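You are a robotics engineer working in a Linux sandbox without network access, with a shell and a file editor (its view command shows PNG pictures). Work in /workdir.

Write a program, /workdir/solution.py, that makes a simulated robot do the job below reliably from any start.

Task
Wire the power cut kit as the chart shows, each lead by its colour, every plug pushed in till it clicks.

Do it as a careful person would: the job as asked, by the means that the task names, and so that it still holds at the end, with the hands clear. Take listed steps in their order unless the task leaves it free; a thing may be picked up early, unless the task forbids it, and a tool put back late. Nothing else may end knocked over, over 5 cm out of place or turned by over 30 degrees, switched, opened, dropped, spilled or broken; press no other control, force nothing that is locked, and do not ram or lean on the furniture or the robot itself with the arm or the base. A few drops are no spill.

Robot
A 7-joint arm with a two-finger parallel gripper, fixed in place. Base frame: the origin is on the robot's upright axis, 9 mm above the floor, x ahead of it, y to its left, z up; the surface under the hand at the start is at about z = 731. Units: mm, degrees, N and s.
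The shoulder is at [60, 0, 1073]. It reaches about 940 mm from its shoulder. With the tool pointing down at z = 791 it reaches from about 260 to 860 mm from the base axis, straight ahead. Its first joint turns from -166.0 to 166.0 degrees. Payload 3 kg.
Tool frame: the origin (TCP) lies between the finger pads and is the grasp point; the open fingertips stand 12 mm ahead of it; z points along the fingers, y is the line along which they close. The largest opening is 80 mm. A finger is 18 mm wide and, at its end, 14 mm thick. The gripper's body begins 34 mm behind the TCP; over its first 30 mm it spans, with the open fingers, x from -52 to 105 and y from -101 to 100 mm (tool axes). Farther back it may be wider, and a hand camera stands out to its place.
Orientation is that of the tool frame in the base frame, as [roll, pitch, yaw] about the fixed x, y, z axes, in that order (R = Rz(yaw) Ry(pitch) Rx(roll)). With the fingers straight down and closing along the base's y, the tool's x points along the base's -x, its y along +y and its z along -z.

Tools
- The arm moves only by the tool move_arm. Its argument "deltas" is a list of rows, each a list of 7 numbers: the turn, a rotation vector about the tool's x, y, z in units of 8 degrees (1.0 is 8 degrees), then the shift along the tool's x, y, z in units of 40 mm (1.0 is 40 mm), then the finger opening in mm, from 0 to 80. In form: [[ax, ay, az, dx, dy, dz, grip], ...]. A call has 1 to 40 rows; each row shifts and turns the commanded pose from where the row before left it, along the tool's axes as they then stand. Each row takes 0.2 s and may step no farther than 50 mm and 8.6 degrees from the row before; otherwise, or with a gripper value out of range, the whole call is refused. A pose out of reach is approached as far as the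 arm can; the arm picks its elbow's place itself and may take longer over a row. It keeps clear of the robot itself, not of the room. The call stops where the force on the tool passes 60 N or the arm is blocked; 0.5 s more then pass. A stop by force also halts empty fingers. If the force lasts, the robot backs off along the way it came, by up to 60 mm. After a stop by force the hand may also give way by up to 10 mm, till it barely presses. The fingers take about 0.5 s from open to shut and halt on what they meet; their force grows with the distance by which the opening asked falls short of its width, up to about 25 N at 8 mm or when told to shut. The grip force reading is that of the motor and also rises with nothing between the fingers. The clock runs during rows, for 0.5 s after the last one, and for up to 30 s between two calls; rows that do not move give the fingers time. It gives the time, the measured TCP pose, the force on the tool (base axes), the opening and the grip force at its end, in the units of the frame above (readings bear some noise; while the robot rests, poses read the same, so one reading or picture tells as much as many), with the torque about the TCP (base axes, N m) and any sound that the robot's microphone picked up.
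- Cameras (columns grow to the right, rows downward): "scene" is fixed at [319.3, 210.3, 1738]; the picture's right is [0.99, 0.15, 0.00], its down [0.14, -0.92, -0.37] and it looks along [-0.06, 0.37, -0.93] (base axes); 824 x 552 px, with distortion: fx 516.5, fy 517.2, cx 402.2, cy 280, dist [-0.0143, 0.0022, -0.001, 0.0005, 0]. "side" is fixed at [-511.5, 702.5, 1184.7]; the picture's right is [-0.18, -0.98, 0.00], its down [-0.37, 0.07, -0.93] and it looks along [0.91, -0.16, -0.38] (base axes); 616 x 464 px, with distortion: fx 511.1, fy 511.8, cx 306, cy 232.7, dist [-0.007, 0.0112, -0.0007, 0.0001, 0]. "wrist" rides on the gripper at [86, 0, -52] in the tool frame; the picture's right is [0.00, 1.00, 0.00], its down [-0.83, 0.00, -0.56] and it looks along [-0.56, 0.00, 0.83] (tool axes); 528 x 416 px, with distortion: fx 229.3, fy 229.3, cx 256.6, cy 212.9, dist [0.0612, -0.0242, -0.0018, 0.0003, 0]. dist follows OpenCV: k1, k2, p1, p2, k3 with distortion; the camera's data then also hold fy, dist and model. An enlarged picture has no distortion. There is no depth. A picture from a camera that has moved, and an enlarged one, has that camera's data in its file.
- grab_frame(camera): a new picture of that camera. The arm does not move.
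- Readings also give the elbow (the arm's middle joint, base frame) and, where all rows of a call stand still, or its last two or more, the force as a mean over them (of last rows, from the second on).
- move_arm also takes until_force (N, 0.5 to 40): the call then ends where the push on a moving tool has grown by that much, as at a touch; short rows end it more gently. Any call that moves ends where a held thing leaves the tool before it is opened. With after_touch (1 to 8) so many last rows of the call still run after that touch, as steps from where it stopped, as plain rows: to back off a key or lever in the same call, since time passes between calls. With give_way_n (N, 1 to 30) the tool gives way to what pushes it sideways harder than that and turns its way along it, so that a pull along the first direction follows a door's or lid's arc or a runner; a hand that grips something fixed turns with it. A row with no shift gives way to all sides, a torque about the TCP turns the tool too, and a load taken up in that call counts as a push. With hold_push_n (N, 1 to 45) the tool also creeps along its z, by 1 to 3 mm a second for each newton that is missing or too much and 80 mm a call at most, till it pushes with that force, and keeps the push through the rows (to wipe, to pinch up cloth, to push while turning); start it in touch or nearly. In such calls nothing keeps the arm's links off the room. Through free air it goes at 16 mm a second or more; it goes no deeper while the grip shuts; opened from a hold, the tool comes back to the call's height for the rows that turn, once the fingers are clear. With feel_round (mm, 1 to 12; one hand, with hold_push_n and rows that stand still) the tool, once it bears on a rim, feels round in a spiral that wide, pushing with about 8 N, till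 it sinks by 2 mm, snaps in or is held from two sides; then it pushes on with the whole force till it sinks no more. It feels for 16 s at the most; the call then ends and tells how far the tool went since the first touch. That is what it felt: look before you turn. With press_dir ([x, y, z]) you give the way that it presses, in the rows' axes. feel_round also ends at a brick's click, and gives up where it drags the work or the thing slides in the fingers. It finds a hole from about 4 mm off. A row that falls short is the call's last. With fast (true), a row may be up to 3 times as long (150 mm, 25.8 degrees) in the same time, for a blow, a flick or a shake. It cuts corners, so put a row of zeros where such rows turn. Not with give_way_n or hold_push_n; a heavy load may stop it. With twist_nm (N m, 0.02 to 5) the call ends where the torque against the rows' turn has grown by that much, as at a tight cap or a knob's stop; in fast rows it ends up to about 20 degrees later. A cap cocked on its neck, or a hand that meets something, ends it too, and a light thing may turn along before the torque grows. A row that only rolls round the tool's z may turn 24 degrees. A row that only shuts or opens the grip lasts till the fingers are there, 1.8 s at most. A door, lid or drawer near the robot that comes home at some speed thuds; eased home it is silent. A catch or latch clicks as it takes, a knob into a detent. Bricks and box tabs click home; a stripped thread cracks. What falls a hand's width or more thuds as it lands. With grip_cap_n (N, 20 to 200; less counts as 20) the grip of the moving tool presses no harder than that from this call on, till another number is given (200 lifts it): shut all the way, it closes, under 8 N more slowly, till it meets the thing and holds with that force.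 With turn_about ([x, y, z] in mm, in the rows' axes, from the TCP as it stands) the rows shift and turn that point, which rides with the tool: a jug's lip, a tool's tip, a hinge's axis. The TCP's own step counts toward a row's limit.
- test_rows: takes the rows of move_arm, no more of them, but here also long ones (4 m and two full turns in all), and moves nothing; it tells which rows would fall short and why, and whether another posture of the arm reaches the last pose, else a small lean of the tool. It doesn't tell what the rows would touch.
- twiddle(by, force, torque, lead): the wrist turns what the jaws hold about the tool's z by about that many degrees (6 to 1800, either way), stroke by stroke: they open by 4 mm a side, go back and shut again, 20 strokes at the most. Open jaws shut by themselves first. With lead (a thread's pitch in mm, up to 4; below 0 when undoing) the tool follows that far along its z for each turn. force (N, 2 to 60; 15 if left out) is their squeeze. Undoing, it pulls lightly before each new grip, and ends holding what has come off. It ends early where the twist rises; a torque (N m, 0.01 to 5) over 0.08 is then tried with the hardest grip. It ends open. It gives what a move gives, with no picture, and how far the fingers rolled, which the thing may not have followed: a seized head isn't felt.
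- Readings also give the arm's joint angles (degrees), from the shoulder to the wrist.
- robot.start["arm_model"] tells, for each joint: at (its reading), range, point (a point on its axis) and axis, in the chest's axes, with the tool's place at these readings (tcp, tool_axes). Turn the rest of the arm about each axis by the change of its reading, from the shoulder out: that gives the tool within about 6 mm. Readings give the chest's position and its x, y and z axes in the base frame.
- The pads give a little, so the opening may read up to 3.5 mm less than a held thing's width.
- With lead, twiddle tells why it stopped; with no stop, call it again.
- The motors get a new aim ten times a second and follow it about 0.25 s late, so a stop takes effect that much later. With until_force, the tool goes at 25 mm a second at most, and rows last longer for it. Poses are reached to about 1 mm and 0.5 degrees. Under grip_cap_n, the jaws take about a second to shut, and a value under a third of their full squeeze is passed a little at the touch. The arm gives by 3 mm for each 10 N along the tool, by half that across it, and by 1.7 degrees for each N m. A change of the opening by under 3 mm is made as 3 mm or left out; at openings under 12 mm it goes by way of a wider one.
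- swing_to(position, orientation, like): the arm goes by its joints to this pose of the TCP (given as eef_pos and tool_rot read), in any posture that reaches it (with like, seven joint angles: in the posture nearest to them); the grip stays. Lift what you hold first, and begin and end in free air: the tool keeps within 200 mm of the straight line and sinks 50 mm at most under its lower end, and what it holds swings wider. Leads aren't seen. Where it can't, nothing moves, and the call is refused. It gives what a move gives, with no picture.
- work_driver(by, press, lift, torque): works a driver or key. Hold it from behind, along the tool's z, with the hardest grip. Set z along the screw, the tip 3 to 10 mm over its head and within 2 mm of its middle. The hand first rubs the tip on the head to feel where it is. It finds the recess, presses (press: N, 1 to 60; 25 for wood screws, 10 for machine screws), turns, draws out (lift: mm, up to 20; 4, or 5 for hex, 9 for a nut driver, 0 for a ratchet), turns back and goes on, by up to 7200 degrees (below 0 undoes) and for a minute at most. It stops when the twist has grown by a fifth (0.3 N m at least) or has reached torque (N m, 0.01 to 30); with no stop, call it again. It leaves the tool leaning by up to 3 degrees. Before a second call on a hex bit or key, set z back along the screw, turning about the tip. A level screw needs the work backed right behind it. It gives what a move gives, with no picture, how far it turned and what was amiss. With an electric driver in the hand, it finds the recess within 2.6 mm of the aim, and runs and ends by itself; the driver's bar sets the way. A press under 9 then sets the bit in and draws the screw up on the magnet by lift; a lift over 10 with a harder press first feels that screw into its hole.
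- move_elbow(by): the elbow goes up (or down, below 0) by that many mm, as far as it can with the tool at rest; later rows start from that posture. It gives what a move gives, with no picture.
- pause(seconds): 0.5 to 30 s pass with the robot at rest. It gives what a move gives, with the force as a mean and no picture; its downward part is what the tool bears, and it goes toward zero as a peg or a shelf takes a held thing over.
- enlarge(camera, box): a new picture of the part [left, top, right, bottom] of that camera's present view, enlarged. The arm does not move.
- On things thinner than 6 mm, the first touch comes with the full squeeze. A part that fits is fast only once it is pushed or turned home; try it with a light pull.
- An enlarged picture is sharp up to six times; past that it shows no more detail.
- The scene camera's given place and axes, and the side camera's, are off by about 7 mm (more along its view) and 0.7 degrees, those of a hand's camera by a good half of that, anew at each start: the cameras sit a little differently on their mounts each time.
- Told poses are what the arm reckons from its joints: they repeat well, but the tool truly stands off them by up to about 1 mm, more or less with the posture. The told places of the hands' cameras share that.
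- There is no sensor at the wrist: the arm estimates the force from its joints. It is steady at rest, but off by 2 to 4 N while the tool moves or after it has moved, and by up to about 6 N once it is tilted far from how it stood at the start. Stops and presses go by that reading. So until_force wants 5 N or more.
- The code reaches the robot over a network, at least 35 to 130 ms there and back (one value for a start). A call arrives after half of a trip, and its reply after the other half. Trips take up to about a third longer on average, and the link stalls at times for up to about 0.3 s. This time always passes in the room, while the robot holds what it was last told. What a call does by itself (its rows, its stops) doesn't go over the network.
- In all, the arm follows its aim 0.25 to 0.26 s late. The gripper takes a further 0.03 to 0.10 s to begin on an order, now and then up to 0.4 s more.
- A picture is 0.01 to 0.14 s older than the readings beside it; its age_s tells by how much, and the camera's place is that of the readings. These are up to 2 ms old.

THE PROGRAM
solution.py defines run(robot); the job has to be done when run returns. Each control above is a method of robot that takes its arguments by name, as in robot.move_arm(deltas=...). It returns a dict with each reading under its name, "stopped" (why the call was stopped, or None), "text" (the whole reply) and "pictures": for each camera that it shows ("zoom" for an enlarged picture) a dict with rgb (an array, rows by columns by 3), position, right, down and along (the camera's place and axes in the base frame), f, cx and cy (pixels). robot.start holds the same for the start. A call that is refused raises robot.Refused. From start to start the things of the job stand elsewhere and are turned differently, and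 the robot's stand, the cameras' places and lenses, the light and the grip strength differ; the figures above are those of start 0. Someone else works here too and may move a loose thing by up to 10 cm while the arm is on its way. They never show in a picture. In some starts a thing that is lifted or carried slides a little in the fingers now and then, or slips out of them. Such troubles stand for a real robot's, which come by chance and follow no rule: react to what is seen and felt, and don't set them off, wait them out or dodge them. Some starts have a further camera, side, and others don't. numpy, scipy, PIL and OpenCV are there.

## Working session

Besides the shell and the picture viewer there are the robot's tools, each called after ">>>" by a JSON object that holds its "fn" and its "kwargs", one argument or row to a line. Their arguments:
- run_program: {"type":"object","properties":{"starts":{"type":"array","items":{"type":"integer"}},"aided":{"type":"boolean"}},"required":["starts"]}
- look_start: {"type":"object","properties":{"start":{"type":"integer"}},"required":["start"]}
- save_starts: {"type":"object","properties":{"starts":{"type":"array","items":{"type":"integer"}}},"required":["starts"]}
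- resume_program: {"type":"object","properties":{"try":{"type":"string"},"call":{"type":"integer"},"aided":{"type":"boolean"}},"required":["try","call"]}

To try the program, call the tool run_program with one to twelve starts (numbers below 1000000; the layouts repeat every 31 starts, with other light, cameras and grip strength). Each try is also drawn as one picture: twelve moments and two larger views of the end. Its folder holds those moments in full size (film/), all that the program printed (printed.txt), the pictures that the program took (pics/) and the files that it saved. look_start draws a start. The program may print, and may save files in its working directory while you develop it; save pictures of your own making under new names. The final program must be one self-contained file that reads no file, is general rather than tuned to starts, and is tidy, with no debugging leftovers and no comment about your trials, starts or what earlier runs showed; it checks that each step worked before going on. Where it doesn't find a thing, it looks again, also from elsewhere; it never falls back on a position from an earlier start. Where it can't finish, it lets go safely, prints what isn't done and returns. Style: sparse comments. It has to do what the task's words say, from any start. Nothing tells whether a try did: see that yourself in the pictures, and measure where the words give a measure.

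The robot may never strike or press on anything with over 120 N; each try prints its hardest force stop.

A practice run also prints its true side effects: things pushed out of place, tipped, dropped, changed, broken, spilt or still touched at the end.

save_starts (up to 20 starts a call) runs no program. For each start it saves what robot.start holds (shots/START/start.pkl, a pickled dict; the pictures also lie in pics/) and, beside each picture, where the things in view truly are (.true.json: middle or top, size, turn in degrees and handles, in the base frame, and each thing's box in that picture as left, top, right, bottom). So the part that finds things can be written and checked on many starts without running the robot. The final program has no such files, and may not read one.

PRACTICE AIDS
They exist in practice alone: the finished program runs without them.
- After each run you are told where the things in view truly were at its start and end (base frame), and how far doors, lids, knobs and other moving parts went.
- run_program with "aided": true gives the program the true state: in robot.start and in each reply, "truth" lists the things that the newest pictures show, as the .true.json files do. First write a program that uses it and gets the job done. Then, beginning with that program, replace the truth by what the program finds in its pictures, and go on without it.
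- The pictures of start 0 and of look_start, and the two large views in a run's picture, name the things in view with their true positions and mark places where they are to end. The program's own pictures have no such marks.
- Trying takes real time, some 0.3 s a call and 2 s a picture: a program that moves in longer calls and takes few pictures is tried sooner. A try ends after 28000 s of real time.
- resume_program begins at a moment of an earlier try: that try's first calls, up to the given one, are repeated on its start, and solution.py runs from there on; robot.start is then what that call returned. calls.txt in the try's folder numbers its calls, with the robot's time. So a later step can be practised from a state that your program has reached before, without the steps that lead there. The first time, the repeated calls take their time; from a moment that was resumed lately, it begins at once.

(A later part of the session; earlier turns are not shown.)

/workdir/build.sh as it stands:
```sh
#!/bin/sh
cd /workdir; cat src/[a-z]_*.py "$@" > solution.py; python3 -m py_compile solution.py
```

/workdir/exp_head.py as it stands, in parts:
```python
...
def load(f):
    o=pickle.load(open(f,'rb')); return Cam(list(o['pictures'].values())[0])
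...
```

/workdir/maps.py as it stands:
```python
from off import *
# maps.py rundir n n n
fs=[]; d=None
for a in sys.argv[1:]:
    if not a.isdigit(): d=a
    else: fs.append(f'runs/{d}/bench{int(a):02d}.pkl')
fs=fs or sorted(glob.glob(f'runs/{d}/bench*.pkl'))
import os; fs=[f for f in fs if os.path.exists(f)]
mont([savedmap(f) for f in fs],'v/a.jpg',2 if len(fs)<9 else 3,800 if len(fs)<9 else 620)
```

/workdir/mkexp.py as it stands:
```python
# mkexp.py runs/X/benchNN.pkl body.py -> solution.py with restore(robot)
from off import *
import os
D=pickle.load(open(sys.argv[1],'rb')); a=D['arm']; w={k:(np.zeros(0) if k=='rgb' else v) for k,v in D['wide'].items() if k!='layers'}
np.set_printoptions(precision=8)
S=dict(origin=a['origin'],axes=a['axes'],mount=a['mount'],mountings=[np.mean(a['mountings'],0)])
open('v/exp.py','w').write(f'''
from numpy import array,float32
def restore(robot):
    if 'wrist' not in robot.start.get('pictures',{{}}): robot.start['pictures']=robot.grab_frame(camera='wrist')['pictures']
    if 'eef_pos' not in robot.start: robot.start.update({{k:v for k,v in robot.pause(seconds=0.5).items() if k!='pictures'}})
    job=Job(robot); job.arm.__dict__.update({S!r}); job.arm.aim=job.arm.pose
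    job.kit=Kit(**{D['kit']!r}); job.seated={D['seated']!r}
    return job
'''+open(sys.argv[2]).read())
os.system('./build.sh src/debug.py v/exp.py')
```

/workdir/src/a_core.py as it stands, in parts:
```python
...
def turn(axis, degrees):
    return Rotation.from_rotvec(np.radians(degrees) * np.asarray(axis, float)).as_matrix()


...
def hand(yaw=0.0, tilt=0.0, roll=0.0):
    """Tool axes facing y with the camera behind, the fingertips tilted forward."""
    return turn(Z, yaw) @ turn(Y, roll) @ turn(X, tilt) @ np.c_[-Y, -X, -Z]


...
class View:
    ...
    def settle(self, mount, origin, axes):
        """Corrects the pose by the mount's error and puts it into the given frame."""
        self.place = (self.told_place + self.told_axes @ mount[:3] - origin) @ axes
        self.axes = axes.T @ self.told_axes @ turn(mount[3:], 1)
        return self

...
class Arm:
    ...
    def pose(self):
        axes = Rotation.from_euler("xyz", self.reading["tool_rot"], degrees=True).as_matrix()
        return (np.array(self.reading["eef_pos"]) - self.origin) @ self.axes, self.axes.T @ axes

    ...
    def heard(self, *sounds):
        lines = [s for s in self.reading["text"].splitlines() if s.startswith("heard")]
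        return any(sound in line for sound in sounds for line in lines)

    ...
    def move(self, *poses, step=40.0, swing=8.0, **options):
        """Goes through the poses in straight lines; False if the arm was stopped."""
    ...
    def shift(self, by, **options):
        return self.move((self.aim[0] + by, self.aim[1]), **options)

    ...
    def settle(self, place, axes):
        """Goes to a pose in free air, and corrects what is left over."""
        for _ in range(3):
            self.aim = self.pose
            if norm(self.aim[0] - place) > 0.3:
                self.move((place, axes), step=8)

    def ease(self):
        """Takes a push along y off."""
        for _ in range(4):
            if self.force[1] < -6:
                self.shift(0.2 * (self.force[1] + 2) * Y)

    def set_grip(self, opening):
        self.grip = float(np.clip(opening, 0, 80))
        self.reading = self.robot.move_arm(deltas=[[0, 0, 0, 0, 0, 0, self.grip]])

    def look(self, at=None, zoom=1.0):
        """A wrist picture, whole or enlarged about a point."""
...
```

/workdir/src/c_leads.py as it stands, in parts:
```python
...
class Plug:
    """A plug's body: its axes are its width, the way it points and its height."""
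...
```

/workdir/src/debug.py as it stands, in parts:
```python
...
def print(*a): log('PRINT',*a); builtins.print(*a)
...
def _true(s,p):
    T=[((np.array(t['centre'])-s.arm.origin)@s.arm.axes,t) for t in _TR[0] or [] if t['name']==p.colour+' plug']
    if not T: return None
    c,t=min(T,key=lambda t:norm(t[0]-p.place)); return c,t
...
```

```bash
cd /workdir && cat > v/e1.py <<'E'
def run(robot):
    job=restore(robot); arm=job.arm; arm.grip=0; S=job.kit.sockets['hub lamp']
    def st(tag):
        snap=arm.heard('snap'); p=arm.pose[0]; F=arm.force
        return '%s %.1f F%.0f%s'%(tag,p[1],F[1],'*' if snap else ''),snap
    def inhand():
        arm.look(arm.pose[0]-10*Z,4); t=_true(job,Plug('white',S,0))
        return ('[%.1f %.1f t%d]'%(*(t[0]-arm.pose[0])[1:],t[1]['tilt'])) if t else '[?]'
    def press(f):
        arm.shift((-24.6+3+0.3*f-arm.aim[0][1])*Y,step=1.0,until_force=f); return st('p%d'%f)
    for pitch,mode in [(-8,'rock'),(8,'rock'),(-11,'rock'),(-8,'regrip'),(8,'regrip'),(-11,'regrip')]:
        ax=hand(0,29+pitch); tip=S+9.5*Y
        seat=tip+turn(X,pitch)@(np.array([0.2,-24.6,48.0])-tip)
        arm.settle(seat-13*Y,ax); out=[inhand()]
        arm.shift(12*Y,step=1.0,until_force=6); out.append(st('touch')[0])
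        s,snap=press(34); out.append(s)
        if not snap and mode=='rock':
            place,axes=arm.aim
            for a in (0,4,8,0,-4,-8):
                arm.move((S+turn(X,a)@(place-S)+11*Y,turn(X,a)@axes),step=2,swing=2)
                s,snap=st('r%d'%a); out.append(s)
                if snap: break
        elif not snap:
            arm.ease(); arm.set_grip(16); out.append(inhand()); arm.move((arm.aim[0]*[1,1,0]+48*Z,hand(0,29)),step=2); arm.set_grip(0)
            s,snap=press(40); out.append(s)
        arm.ease(); out.append(inhand())
        if snap:
            arm.set_grip(16); arm.settle(np.array([0.2,-24.6,47.5]),hand(0,29)); arm.set_grip(0)
        arm.shift((-42-arm.aim[0][1])*Y,step=3); out.append('pop' if arm.heard('pop') else 'nopop'); out.append('o%.1f'%arm.opening)
        print(pitch,mode,*out)
        if arm.opening<8: break
E
python3 mkexp.py runs/013_start1/bench01.pkl v/e1.py; python3 - <<'E'
import pickle
for n in (1,2):
    D=pickle.load(open('/workdir/runs/013_start1/bench%02d.pkl'%n,'rb')); print(D['kit']['sockets']['hub lamp'])
E
python3 mkexp.py runs/013_start1/bench02.pkl v/e1.py
```

```text
[ 3.75718945e-03 -6.99868469e-02  3.90397071e+01]
[ 3.75718945e-03 -6.99868469e-02  3.67264785e+01]
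```

>>> {"fn": "resume_program", "kwargs": {
  "try": "013_start1",
  "call": 51,
  "aided": true
}}

```text
start 1: the program ran to its end; ended at 172 s after 87 calls; force stops 0; side effects: none; picture: runs/015_start1/film.png
truly, at the start (base frame, mm): yellow lead middle [257.0, 537.0, 744.0]; yellow plug middle [247.0, 668.0, 747.0], turned -7.0 degrees; yellow plug middle [316.0, 574.0, 747.0], turned 5.0 degrees; red lead middle [26.0, 669.0, 744.0]; red plug middle [69.0, 774.0, 747.0], turned -53.0 degrees; red plug middle [108.0, 696.0, 747.0], turned -24.0 degrees; white lead middle [410.0, 423.0, 746.0]; white plug middle [451.0, 514.0, 747.0], turned -67.0 degrees; white plug middle [518.0, 436.0, 747.0], turned -40.0 degrees; blue lead middle [406.0, 469.0, 744.0]; blue plug middle [369.0, 574.0, 747.0], turned -14.0 degrees; blue plug middle [489.0, 543.0, 747.0], turned -14.0 degrees; green lead middle [726.0, 294.0, 744.0]; green plug middle [711.0, 386.0, 747.0], turned -40.0 degrees; green plug middle [839.0, 354.0, 748.0], turned -40.0 degrees
truly, at the end (base frame, mm): yellow lead middle [257.0, 537.0, 744.0]; yellow plug middle [247.0, 668.0, 747.0], turned -7.0 degrees; yellow plug middle [316.0, 574.0, 747.0], turned 5.0 degrees; red lead middle [26.0, 669.0, 744.0]; red plug middle [69.0, 774.0, 747.0], turned -53.0 degrees; red plug middle [108.0, 696.0, 747.0], turned -24.0 degrees; white lead middle [411.0, 494.0, 747.0]; white plug middle [452.0, 622.0, 768.0], turned -40.0 degrees; white plug middle [519.0, 442.0, 748.0], turned -71.0 degrees; blue lead middle [406.0, 469.0, 744.0]; blue plug middle [369.0, 574.0, 747.0], turned -14.0 degrees; blue plug middle [489.0, 543.0, 747.0], turned -14.0 degrees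; green lead middle [726.0, 294.0, 744.0]; green plug middle [711.0, 386.0, 747.0], turned -40.0 degrees; green plug middle [839.0, 354.0, 748.0], turned -40.0 degrees; wiring chart middle [635.0, 868.0, 1004.0], turned -36.0 degrees
-8 rock [11.7 -11.5 t82] touch -31.0 F-1 p34 -27.2 F-4 r0 -27.2 F-36 r4 -26.7 F-30 r8 -25.0 F-23* [12.4 -9.9 t89] pop o11.0
8 rock [14.0 -8.0 t98] touch -33.5 F-1 p34 -30.0 F-5 r0 -30.0 F-39 r4 -30.1 F-37 r8 -30.6 F-38 r0 -29.2 F-35 r-4 -25.2 F-27* [12.4 -9.0 t93] pop o11.0
-11 rock [10.4 -13.2 t82] touch -29.4 F-0 p34 -26.3 F-4 r0 -26.1 F-38 r4 -25.0 F-34 r8 -24.2 F-27* [11.6 -11.8 t89] pop o11.0
-8 regrip [10.3 -10.9 t81] touch -29.9 F1 p34 -26.5 F-4 [10.1 -11.1 t81] p40 -25.7 F-6 [10.0 -9.7 t81] nopop o11.0
8 regrip [10.4 -8.4 t89] touch -32.5 F-1 p34 -32.3 F-6 [12.6 -16.0 t109] p40 -14.5 F-21 [-5.2 -22.4 t113] nopop o0.0
```

```bash
cd /workdir && tail -32 runs/013_start3/log.txt | cut -c1-210; echo; grep -n -B14 -A3 "pop" runs/013_start19/log.txt | cut -c1-200 | head -50
```

```text
   #347 513s 1  [ 80.  -25.7  45.5] y0.1 t28.9 F [ 1.9 -1.4  1.2] o 23.2  
   #348 514s 2  [ 81.1 -43.9  83.8] y0.1 t28.9 F [ 1.9 -0.9  0. ] o 23.2  
survey
   #349 516s 5  [ 120.8 -215.9  163.2] y-0.1 t8.5 F [2.  0.3 0.8] o 79.7  
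   #351 517s 4  [  14.8 -114.4  169.6] y-0.3 t-9.9 F [ 2.1 -0.7  1. ] o 79.7  
   #353 520s 4  [ -91.9 -213.8  164.8] y-0.3 t7.9 F [ 1.  -0.5  1.4] o 79.7  
   #355 522s 4  [-198.2 -113.8  171.7] y-0.2 t-9.7 F [ 0.4 -0.6 -0.2] o 79.7  
BENCH 11 4 views 1 loose 9 seated
choose
CHOSE hub router blue [-90.2 -88.3  13.9] yaw 89 pitch 4 roll -9 w 12.5 mis 0.78 | grip [ 36.1 -90.6  20.5] yaw 139 tilt 0 o 25 cost 147 CORD REST [ 116.5 -187.7   14. ] 40
take
   #358 527s 19  [ 37.2 -90.3  84.3] y139.1 t-0.1 F [ 2.  -1.   0.7] o 25.1  
ABOVE shift [0. 0. 0.] err [ 1.1 -0.3 -3.3] tilt 89 [12.0, 11.0, 43.0] [17.]
   #360 530s 2 {'until_force': 9} [ 36.2 -90.1  27.8] y138.6 t-0.2 F [ 0.2 -1.1  0.7] o 25.1  
   #361 532s 4 {'until_force': 9} [ 36.9 -90.3  22. ] y138.9 t-0.4 F [-0.  -2.2  1.9] o 25.1  
   #362 533s 1  [ 36.9 -90.7  21.8] y138.8 t-0.0 F [ 1.1 -0.9  0.9] o 1.9  
lay_down
   #363 537s 2 {'until_force': 14} [ 36.1 -90.2  77.9] y139.1 t0.4 F [ 1.1  0.9 -0.1] o 1.9  
   #364 541s 14 {'until_force': 14} [  84.5 -147.8   78.5] y74.3 t0.8 F [-2.3  7.6 -1.7] o 1.6 STOP 
PRINT the lead caught on something or slipped out
let_go
   #365 543s 1  [  83.5 -144.    78.1] y73.8 t1.0 F [-0.9  8.  -1.1] o 13.2  
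   #366 544s 2  [  81.3 -149.4   98.6] y74.5 t0.5 F [ -8.3  31.8 -12.9] o 11.1  
survey
   #367 545s 10  [  84.7 -137.7  101.5] y69.6 t1.7 F [-4.1 18.2 -8.2] o 37.5 STOP stops so far: 1, the hardest at 72 N | stopped in row 2: the force on the tool passed its limit at 72 N (the readings are from a
   #369 548s 11  [  77.3 -118.8  136.3] y20.1 t-7.3 F [16.9 10.8 -9.1] o 73.2 STOP stops so far: 2, the hardest at 72 N | stopped in row 9: the force on the tool passed its limit at 62 N (the readings are from 
   #371 550s 5  [-101.6 -221.   177.5] y0.9 t7.4 F [1.7 0.9 0.9] o 79.9  heard: pop | stops so far: 2, the hardest at 72 N
   #373 552s 4  [-200.3 -114.9  170.4] y0.4 t-10.3 F [ 0.4 -0.1 -0.1] o 79.9  stops so far: 2, the hardest at 72 N
BENCH 12 4 views 1 loose 9 seated
choose
PRINT no loose plug can be taken
PRINT Not plugged in: ['hub router']
```

```bash
cd /workdir && grep -h -B4 "not between" runs/013_start*/log.txt | cut -c1-170; grep -h "o [0-9]\.[0-9] " runs/013_start*/log.txt | grep -v until | sed -E 's/.* o ([0-9.]+) .*/\1/' | tr '\n' ' '; python3 maps.py 013_start3 2 5 6 7 8 9 11 013_start22 16
```

```text
ABOVE shift [0. 0. 0.] err [-0.6  2.5 -0.5] tilt 90 [14.0, 13.0, 44.0] [12.]
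   #553 806s 2 {'until_force': 9} [304.6 -52.5  21.4] y-15.2 t15.4 F [ 0.9  0.6 -0.3] o 24.8  
   #554 808s 4 {'until_force': 9} [302.4 -52.6  16.7] y-15.2 t15.1 F [ 0.  -0.9  3.6] o 24.8  
   #555 808s 1  [302.6 -52.4  17. ] y-15.2 t15.3 F [0.7 0.8 5.3] o 0.0  
PRINT the green lead is not between the fingers
--
ABOVE shift [-0.6 -0.3 -0. ] err [242.1 255.4  14.6] tilt 89 [13.0, 12.0, 45.0] [12.]
   #336 379s 2 {'until_force': 9} [ 196.5 -271.    25.2] y-76.6 t29.4 F [1.6 0.2 0.3] o 25.4  
   #337 380s 5 {'until_force': 9} [ 196.5 -271.2   15.4] y-76.5 t28.8 F [-0.9 -0.5  1.5] o 25.4  
   #338 381s 1  [ 196.5 -271.2   15.4] y-76.5 t28.8 F [-0.9 -0.5  1.7] o 0.0  
PRINT the yellow lead is not between the fingers
4.0 0.0 4.0 2.8 2.2 4.1 2.2 3.6 3.0 3.6 3.6 3.6 3.6 3.3 2.2 2.8 4.0 1.6 0.0 2.5 2.4 1.9 
```

View /workdir/v/a.jpg

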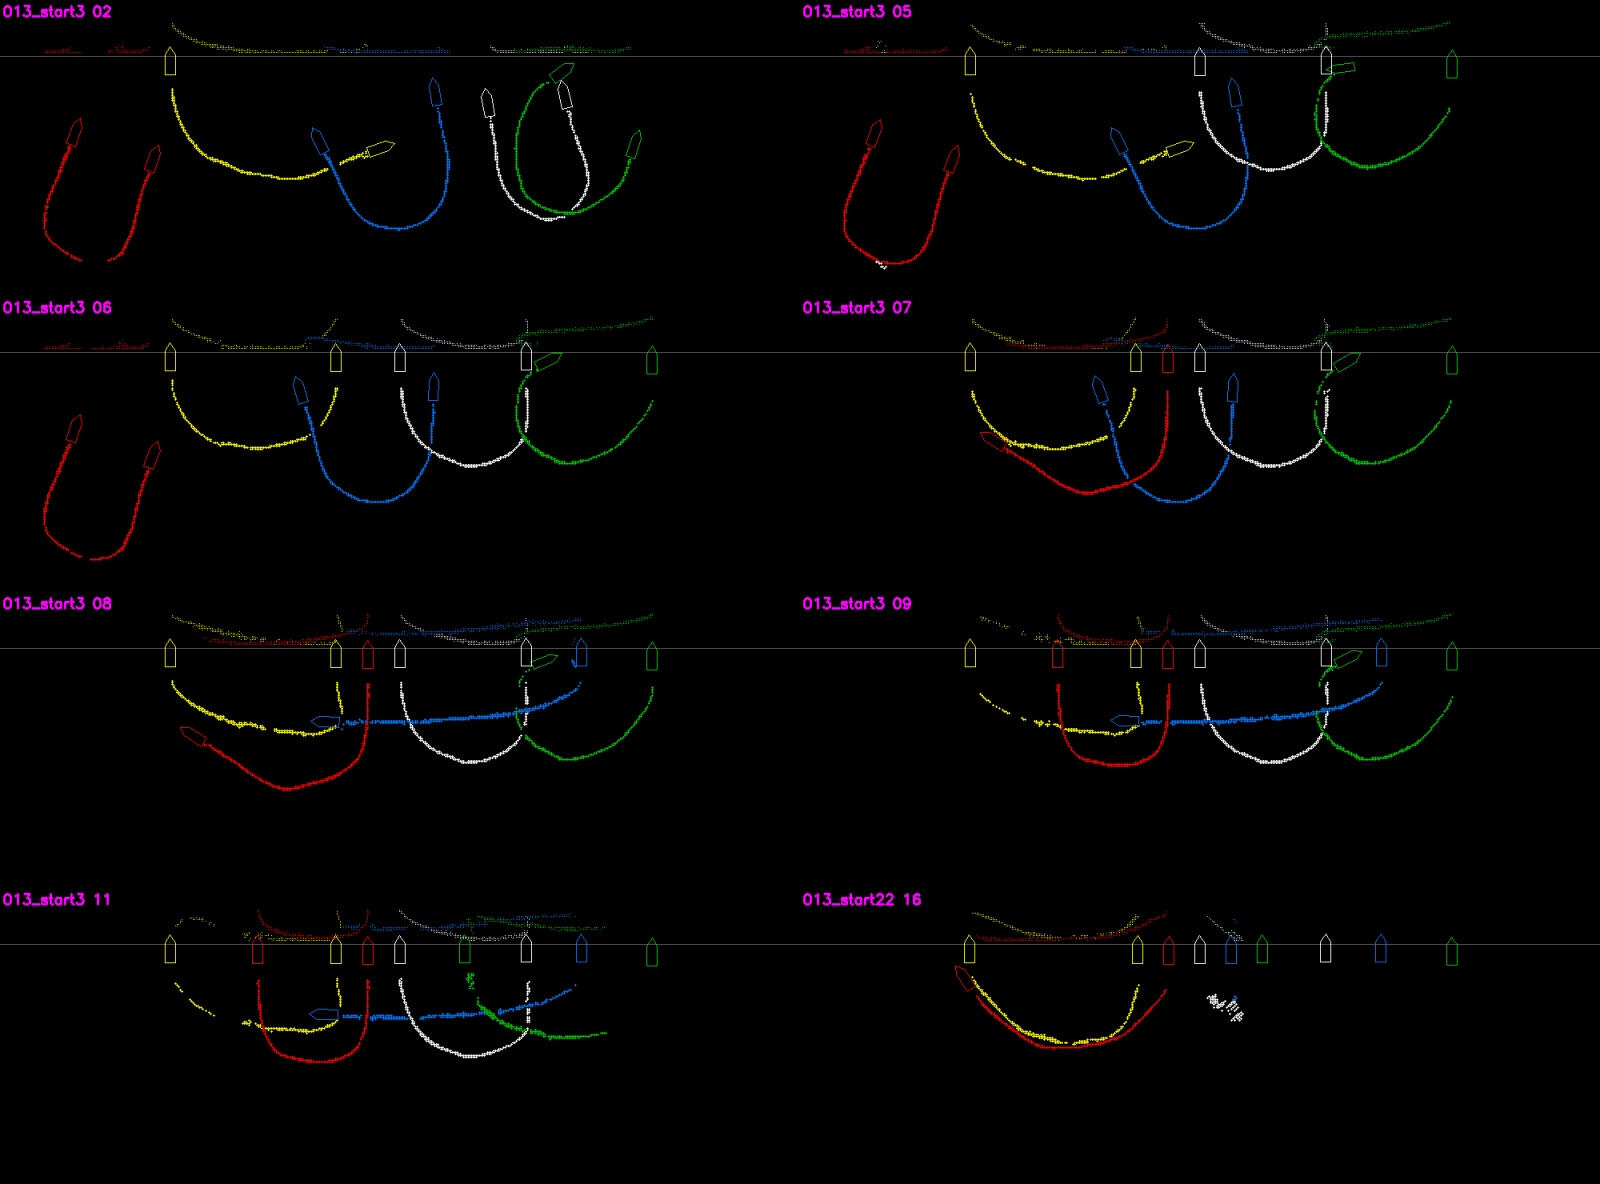

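```bash
cd /workdir && python3 - <<'E'
import json,glob
for s in range(31):
    seen={}
    for f in glob.glob(f'shots/{s}/pics/*.true.json'):
        J=json.load(open(f)); J=J if isinstance(J,list) else J.get('things',J)
        for t in J:
            if 'plug' in t['name']: seen[tuple(t['centre'])]=t
    out=[]
    for t in seen.values():
        h=t['foot_top_z'][1]-t['foot_top_z'][0]
        if h>12.5 or abs(t.get('tilt',90)-90)>2: out.append(f"{t['name'][:3]} {t['size']} h{h} t{t.get('tilt')}")
    if out: print(s,len(seen),*out,sep=' | ')
E
```

```text
2 | 10 | red [12.0, 11.0, 43.0] h18.0 t99
3 | 10 | gre [14.0, 13.0, 46.0] h13.0 t90
5 | 10 | yel [13.0, 12.0, 45.0] h13.0 t89 | blu [13.0, 12.0, 45.0] h13.0 t88 | gre [13.0, 12.0, 44.0] h13.0 t90
6 | 10 | yel [13.0, 12.0, 44.0] h14.0 t88 | gre [14.0, 13.0, 46.0] h13.0 t90
7 | 10 | yel [12.0, 11.0, 43.0] h13.0 t90
8 | 10 | gre [14.0, 13.0, 45.0] h13.0 t90
10 | 10 | red [13.0, 12.0, 44.0] h13.0 t89 | gre [13.0, 12.0, 44.0] h13.0 t90
11 | 10 | gre [14.0, 13.0, 45.0] h13.0 t90
12 | 10 | yel [12.0, 11.0, 43.0] h14.0 t87
13 | 10 | whi [12.0, 11.0, 42.0] h14.0 t87
14 | 10 | yel [13.0, 12.0, 45.0] h14.0 t88
15 | 10 | yel [12.0, 11.0, 43.0] h14.0 t87 | gre [14.0, 13.0, 44.0] h13.0 t90
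16 | 10 | yel [12.0, 11.0, 42.0] h13.0 t88 | whi [12.0, 11.0, 42.0] h14.0 t87
17 | 10 | yel [13.0, 12.0, 44.0] h13.0 t91 | whi [13.0, 12.0, 44.0] h13.0 t88
18 | 10 | red [12.0, 11.0, 42.0] h13.0 t87 | whi [12.0, 11.0, 42.0] h13.0 t87 | gre [14.0, 12.0, 44.0] h13.0 t90
19 | 10 | yel [12.0, 11.0, 43.0] h13.0 t89 | yel [12.0, 11.0, 43.0] h13.0 t90 | blu [12.0, 11.0, 43.0] h14.0 t86 | gre [14.0, 13.0, 45.0] h13.0 t90
20 | 10 | whi [12.0, 11.0, 42.0] h13.0 t88
21 | 10 | yel [12.0, 11.0, 44.0] h13.0 t87
22 | 10 | gre [14.0, 13.0, 44.0] h13.0 t90
24 | 10 | yel [12.0, 11.0, 43.0] h19.0 t80
26 | 10 | yel [12.0, 11.0, 44.0] h13.0 t88 | gre [13.0, 12.0, 44.0] h13.0 t90
28 | 10 | whi [13.0, 12.0, 45.0] h15.0 t86
30 | 10 | red [12.0, 11.0, 43.0] h13.0 t88 | blu [12.0, 11.0, 43.0] h14.0 t87 | gre [14.0, 13.0, 46.0] h13.0 t90
```

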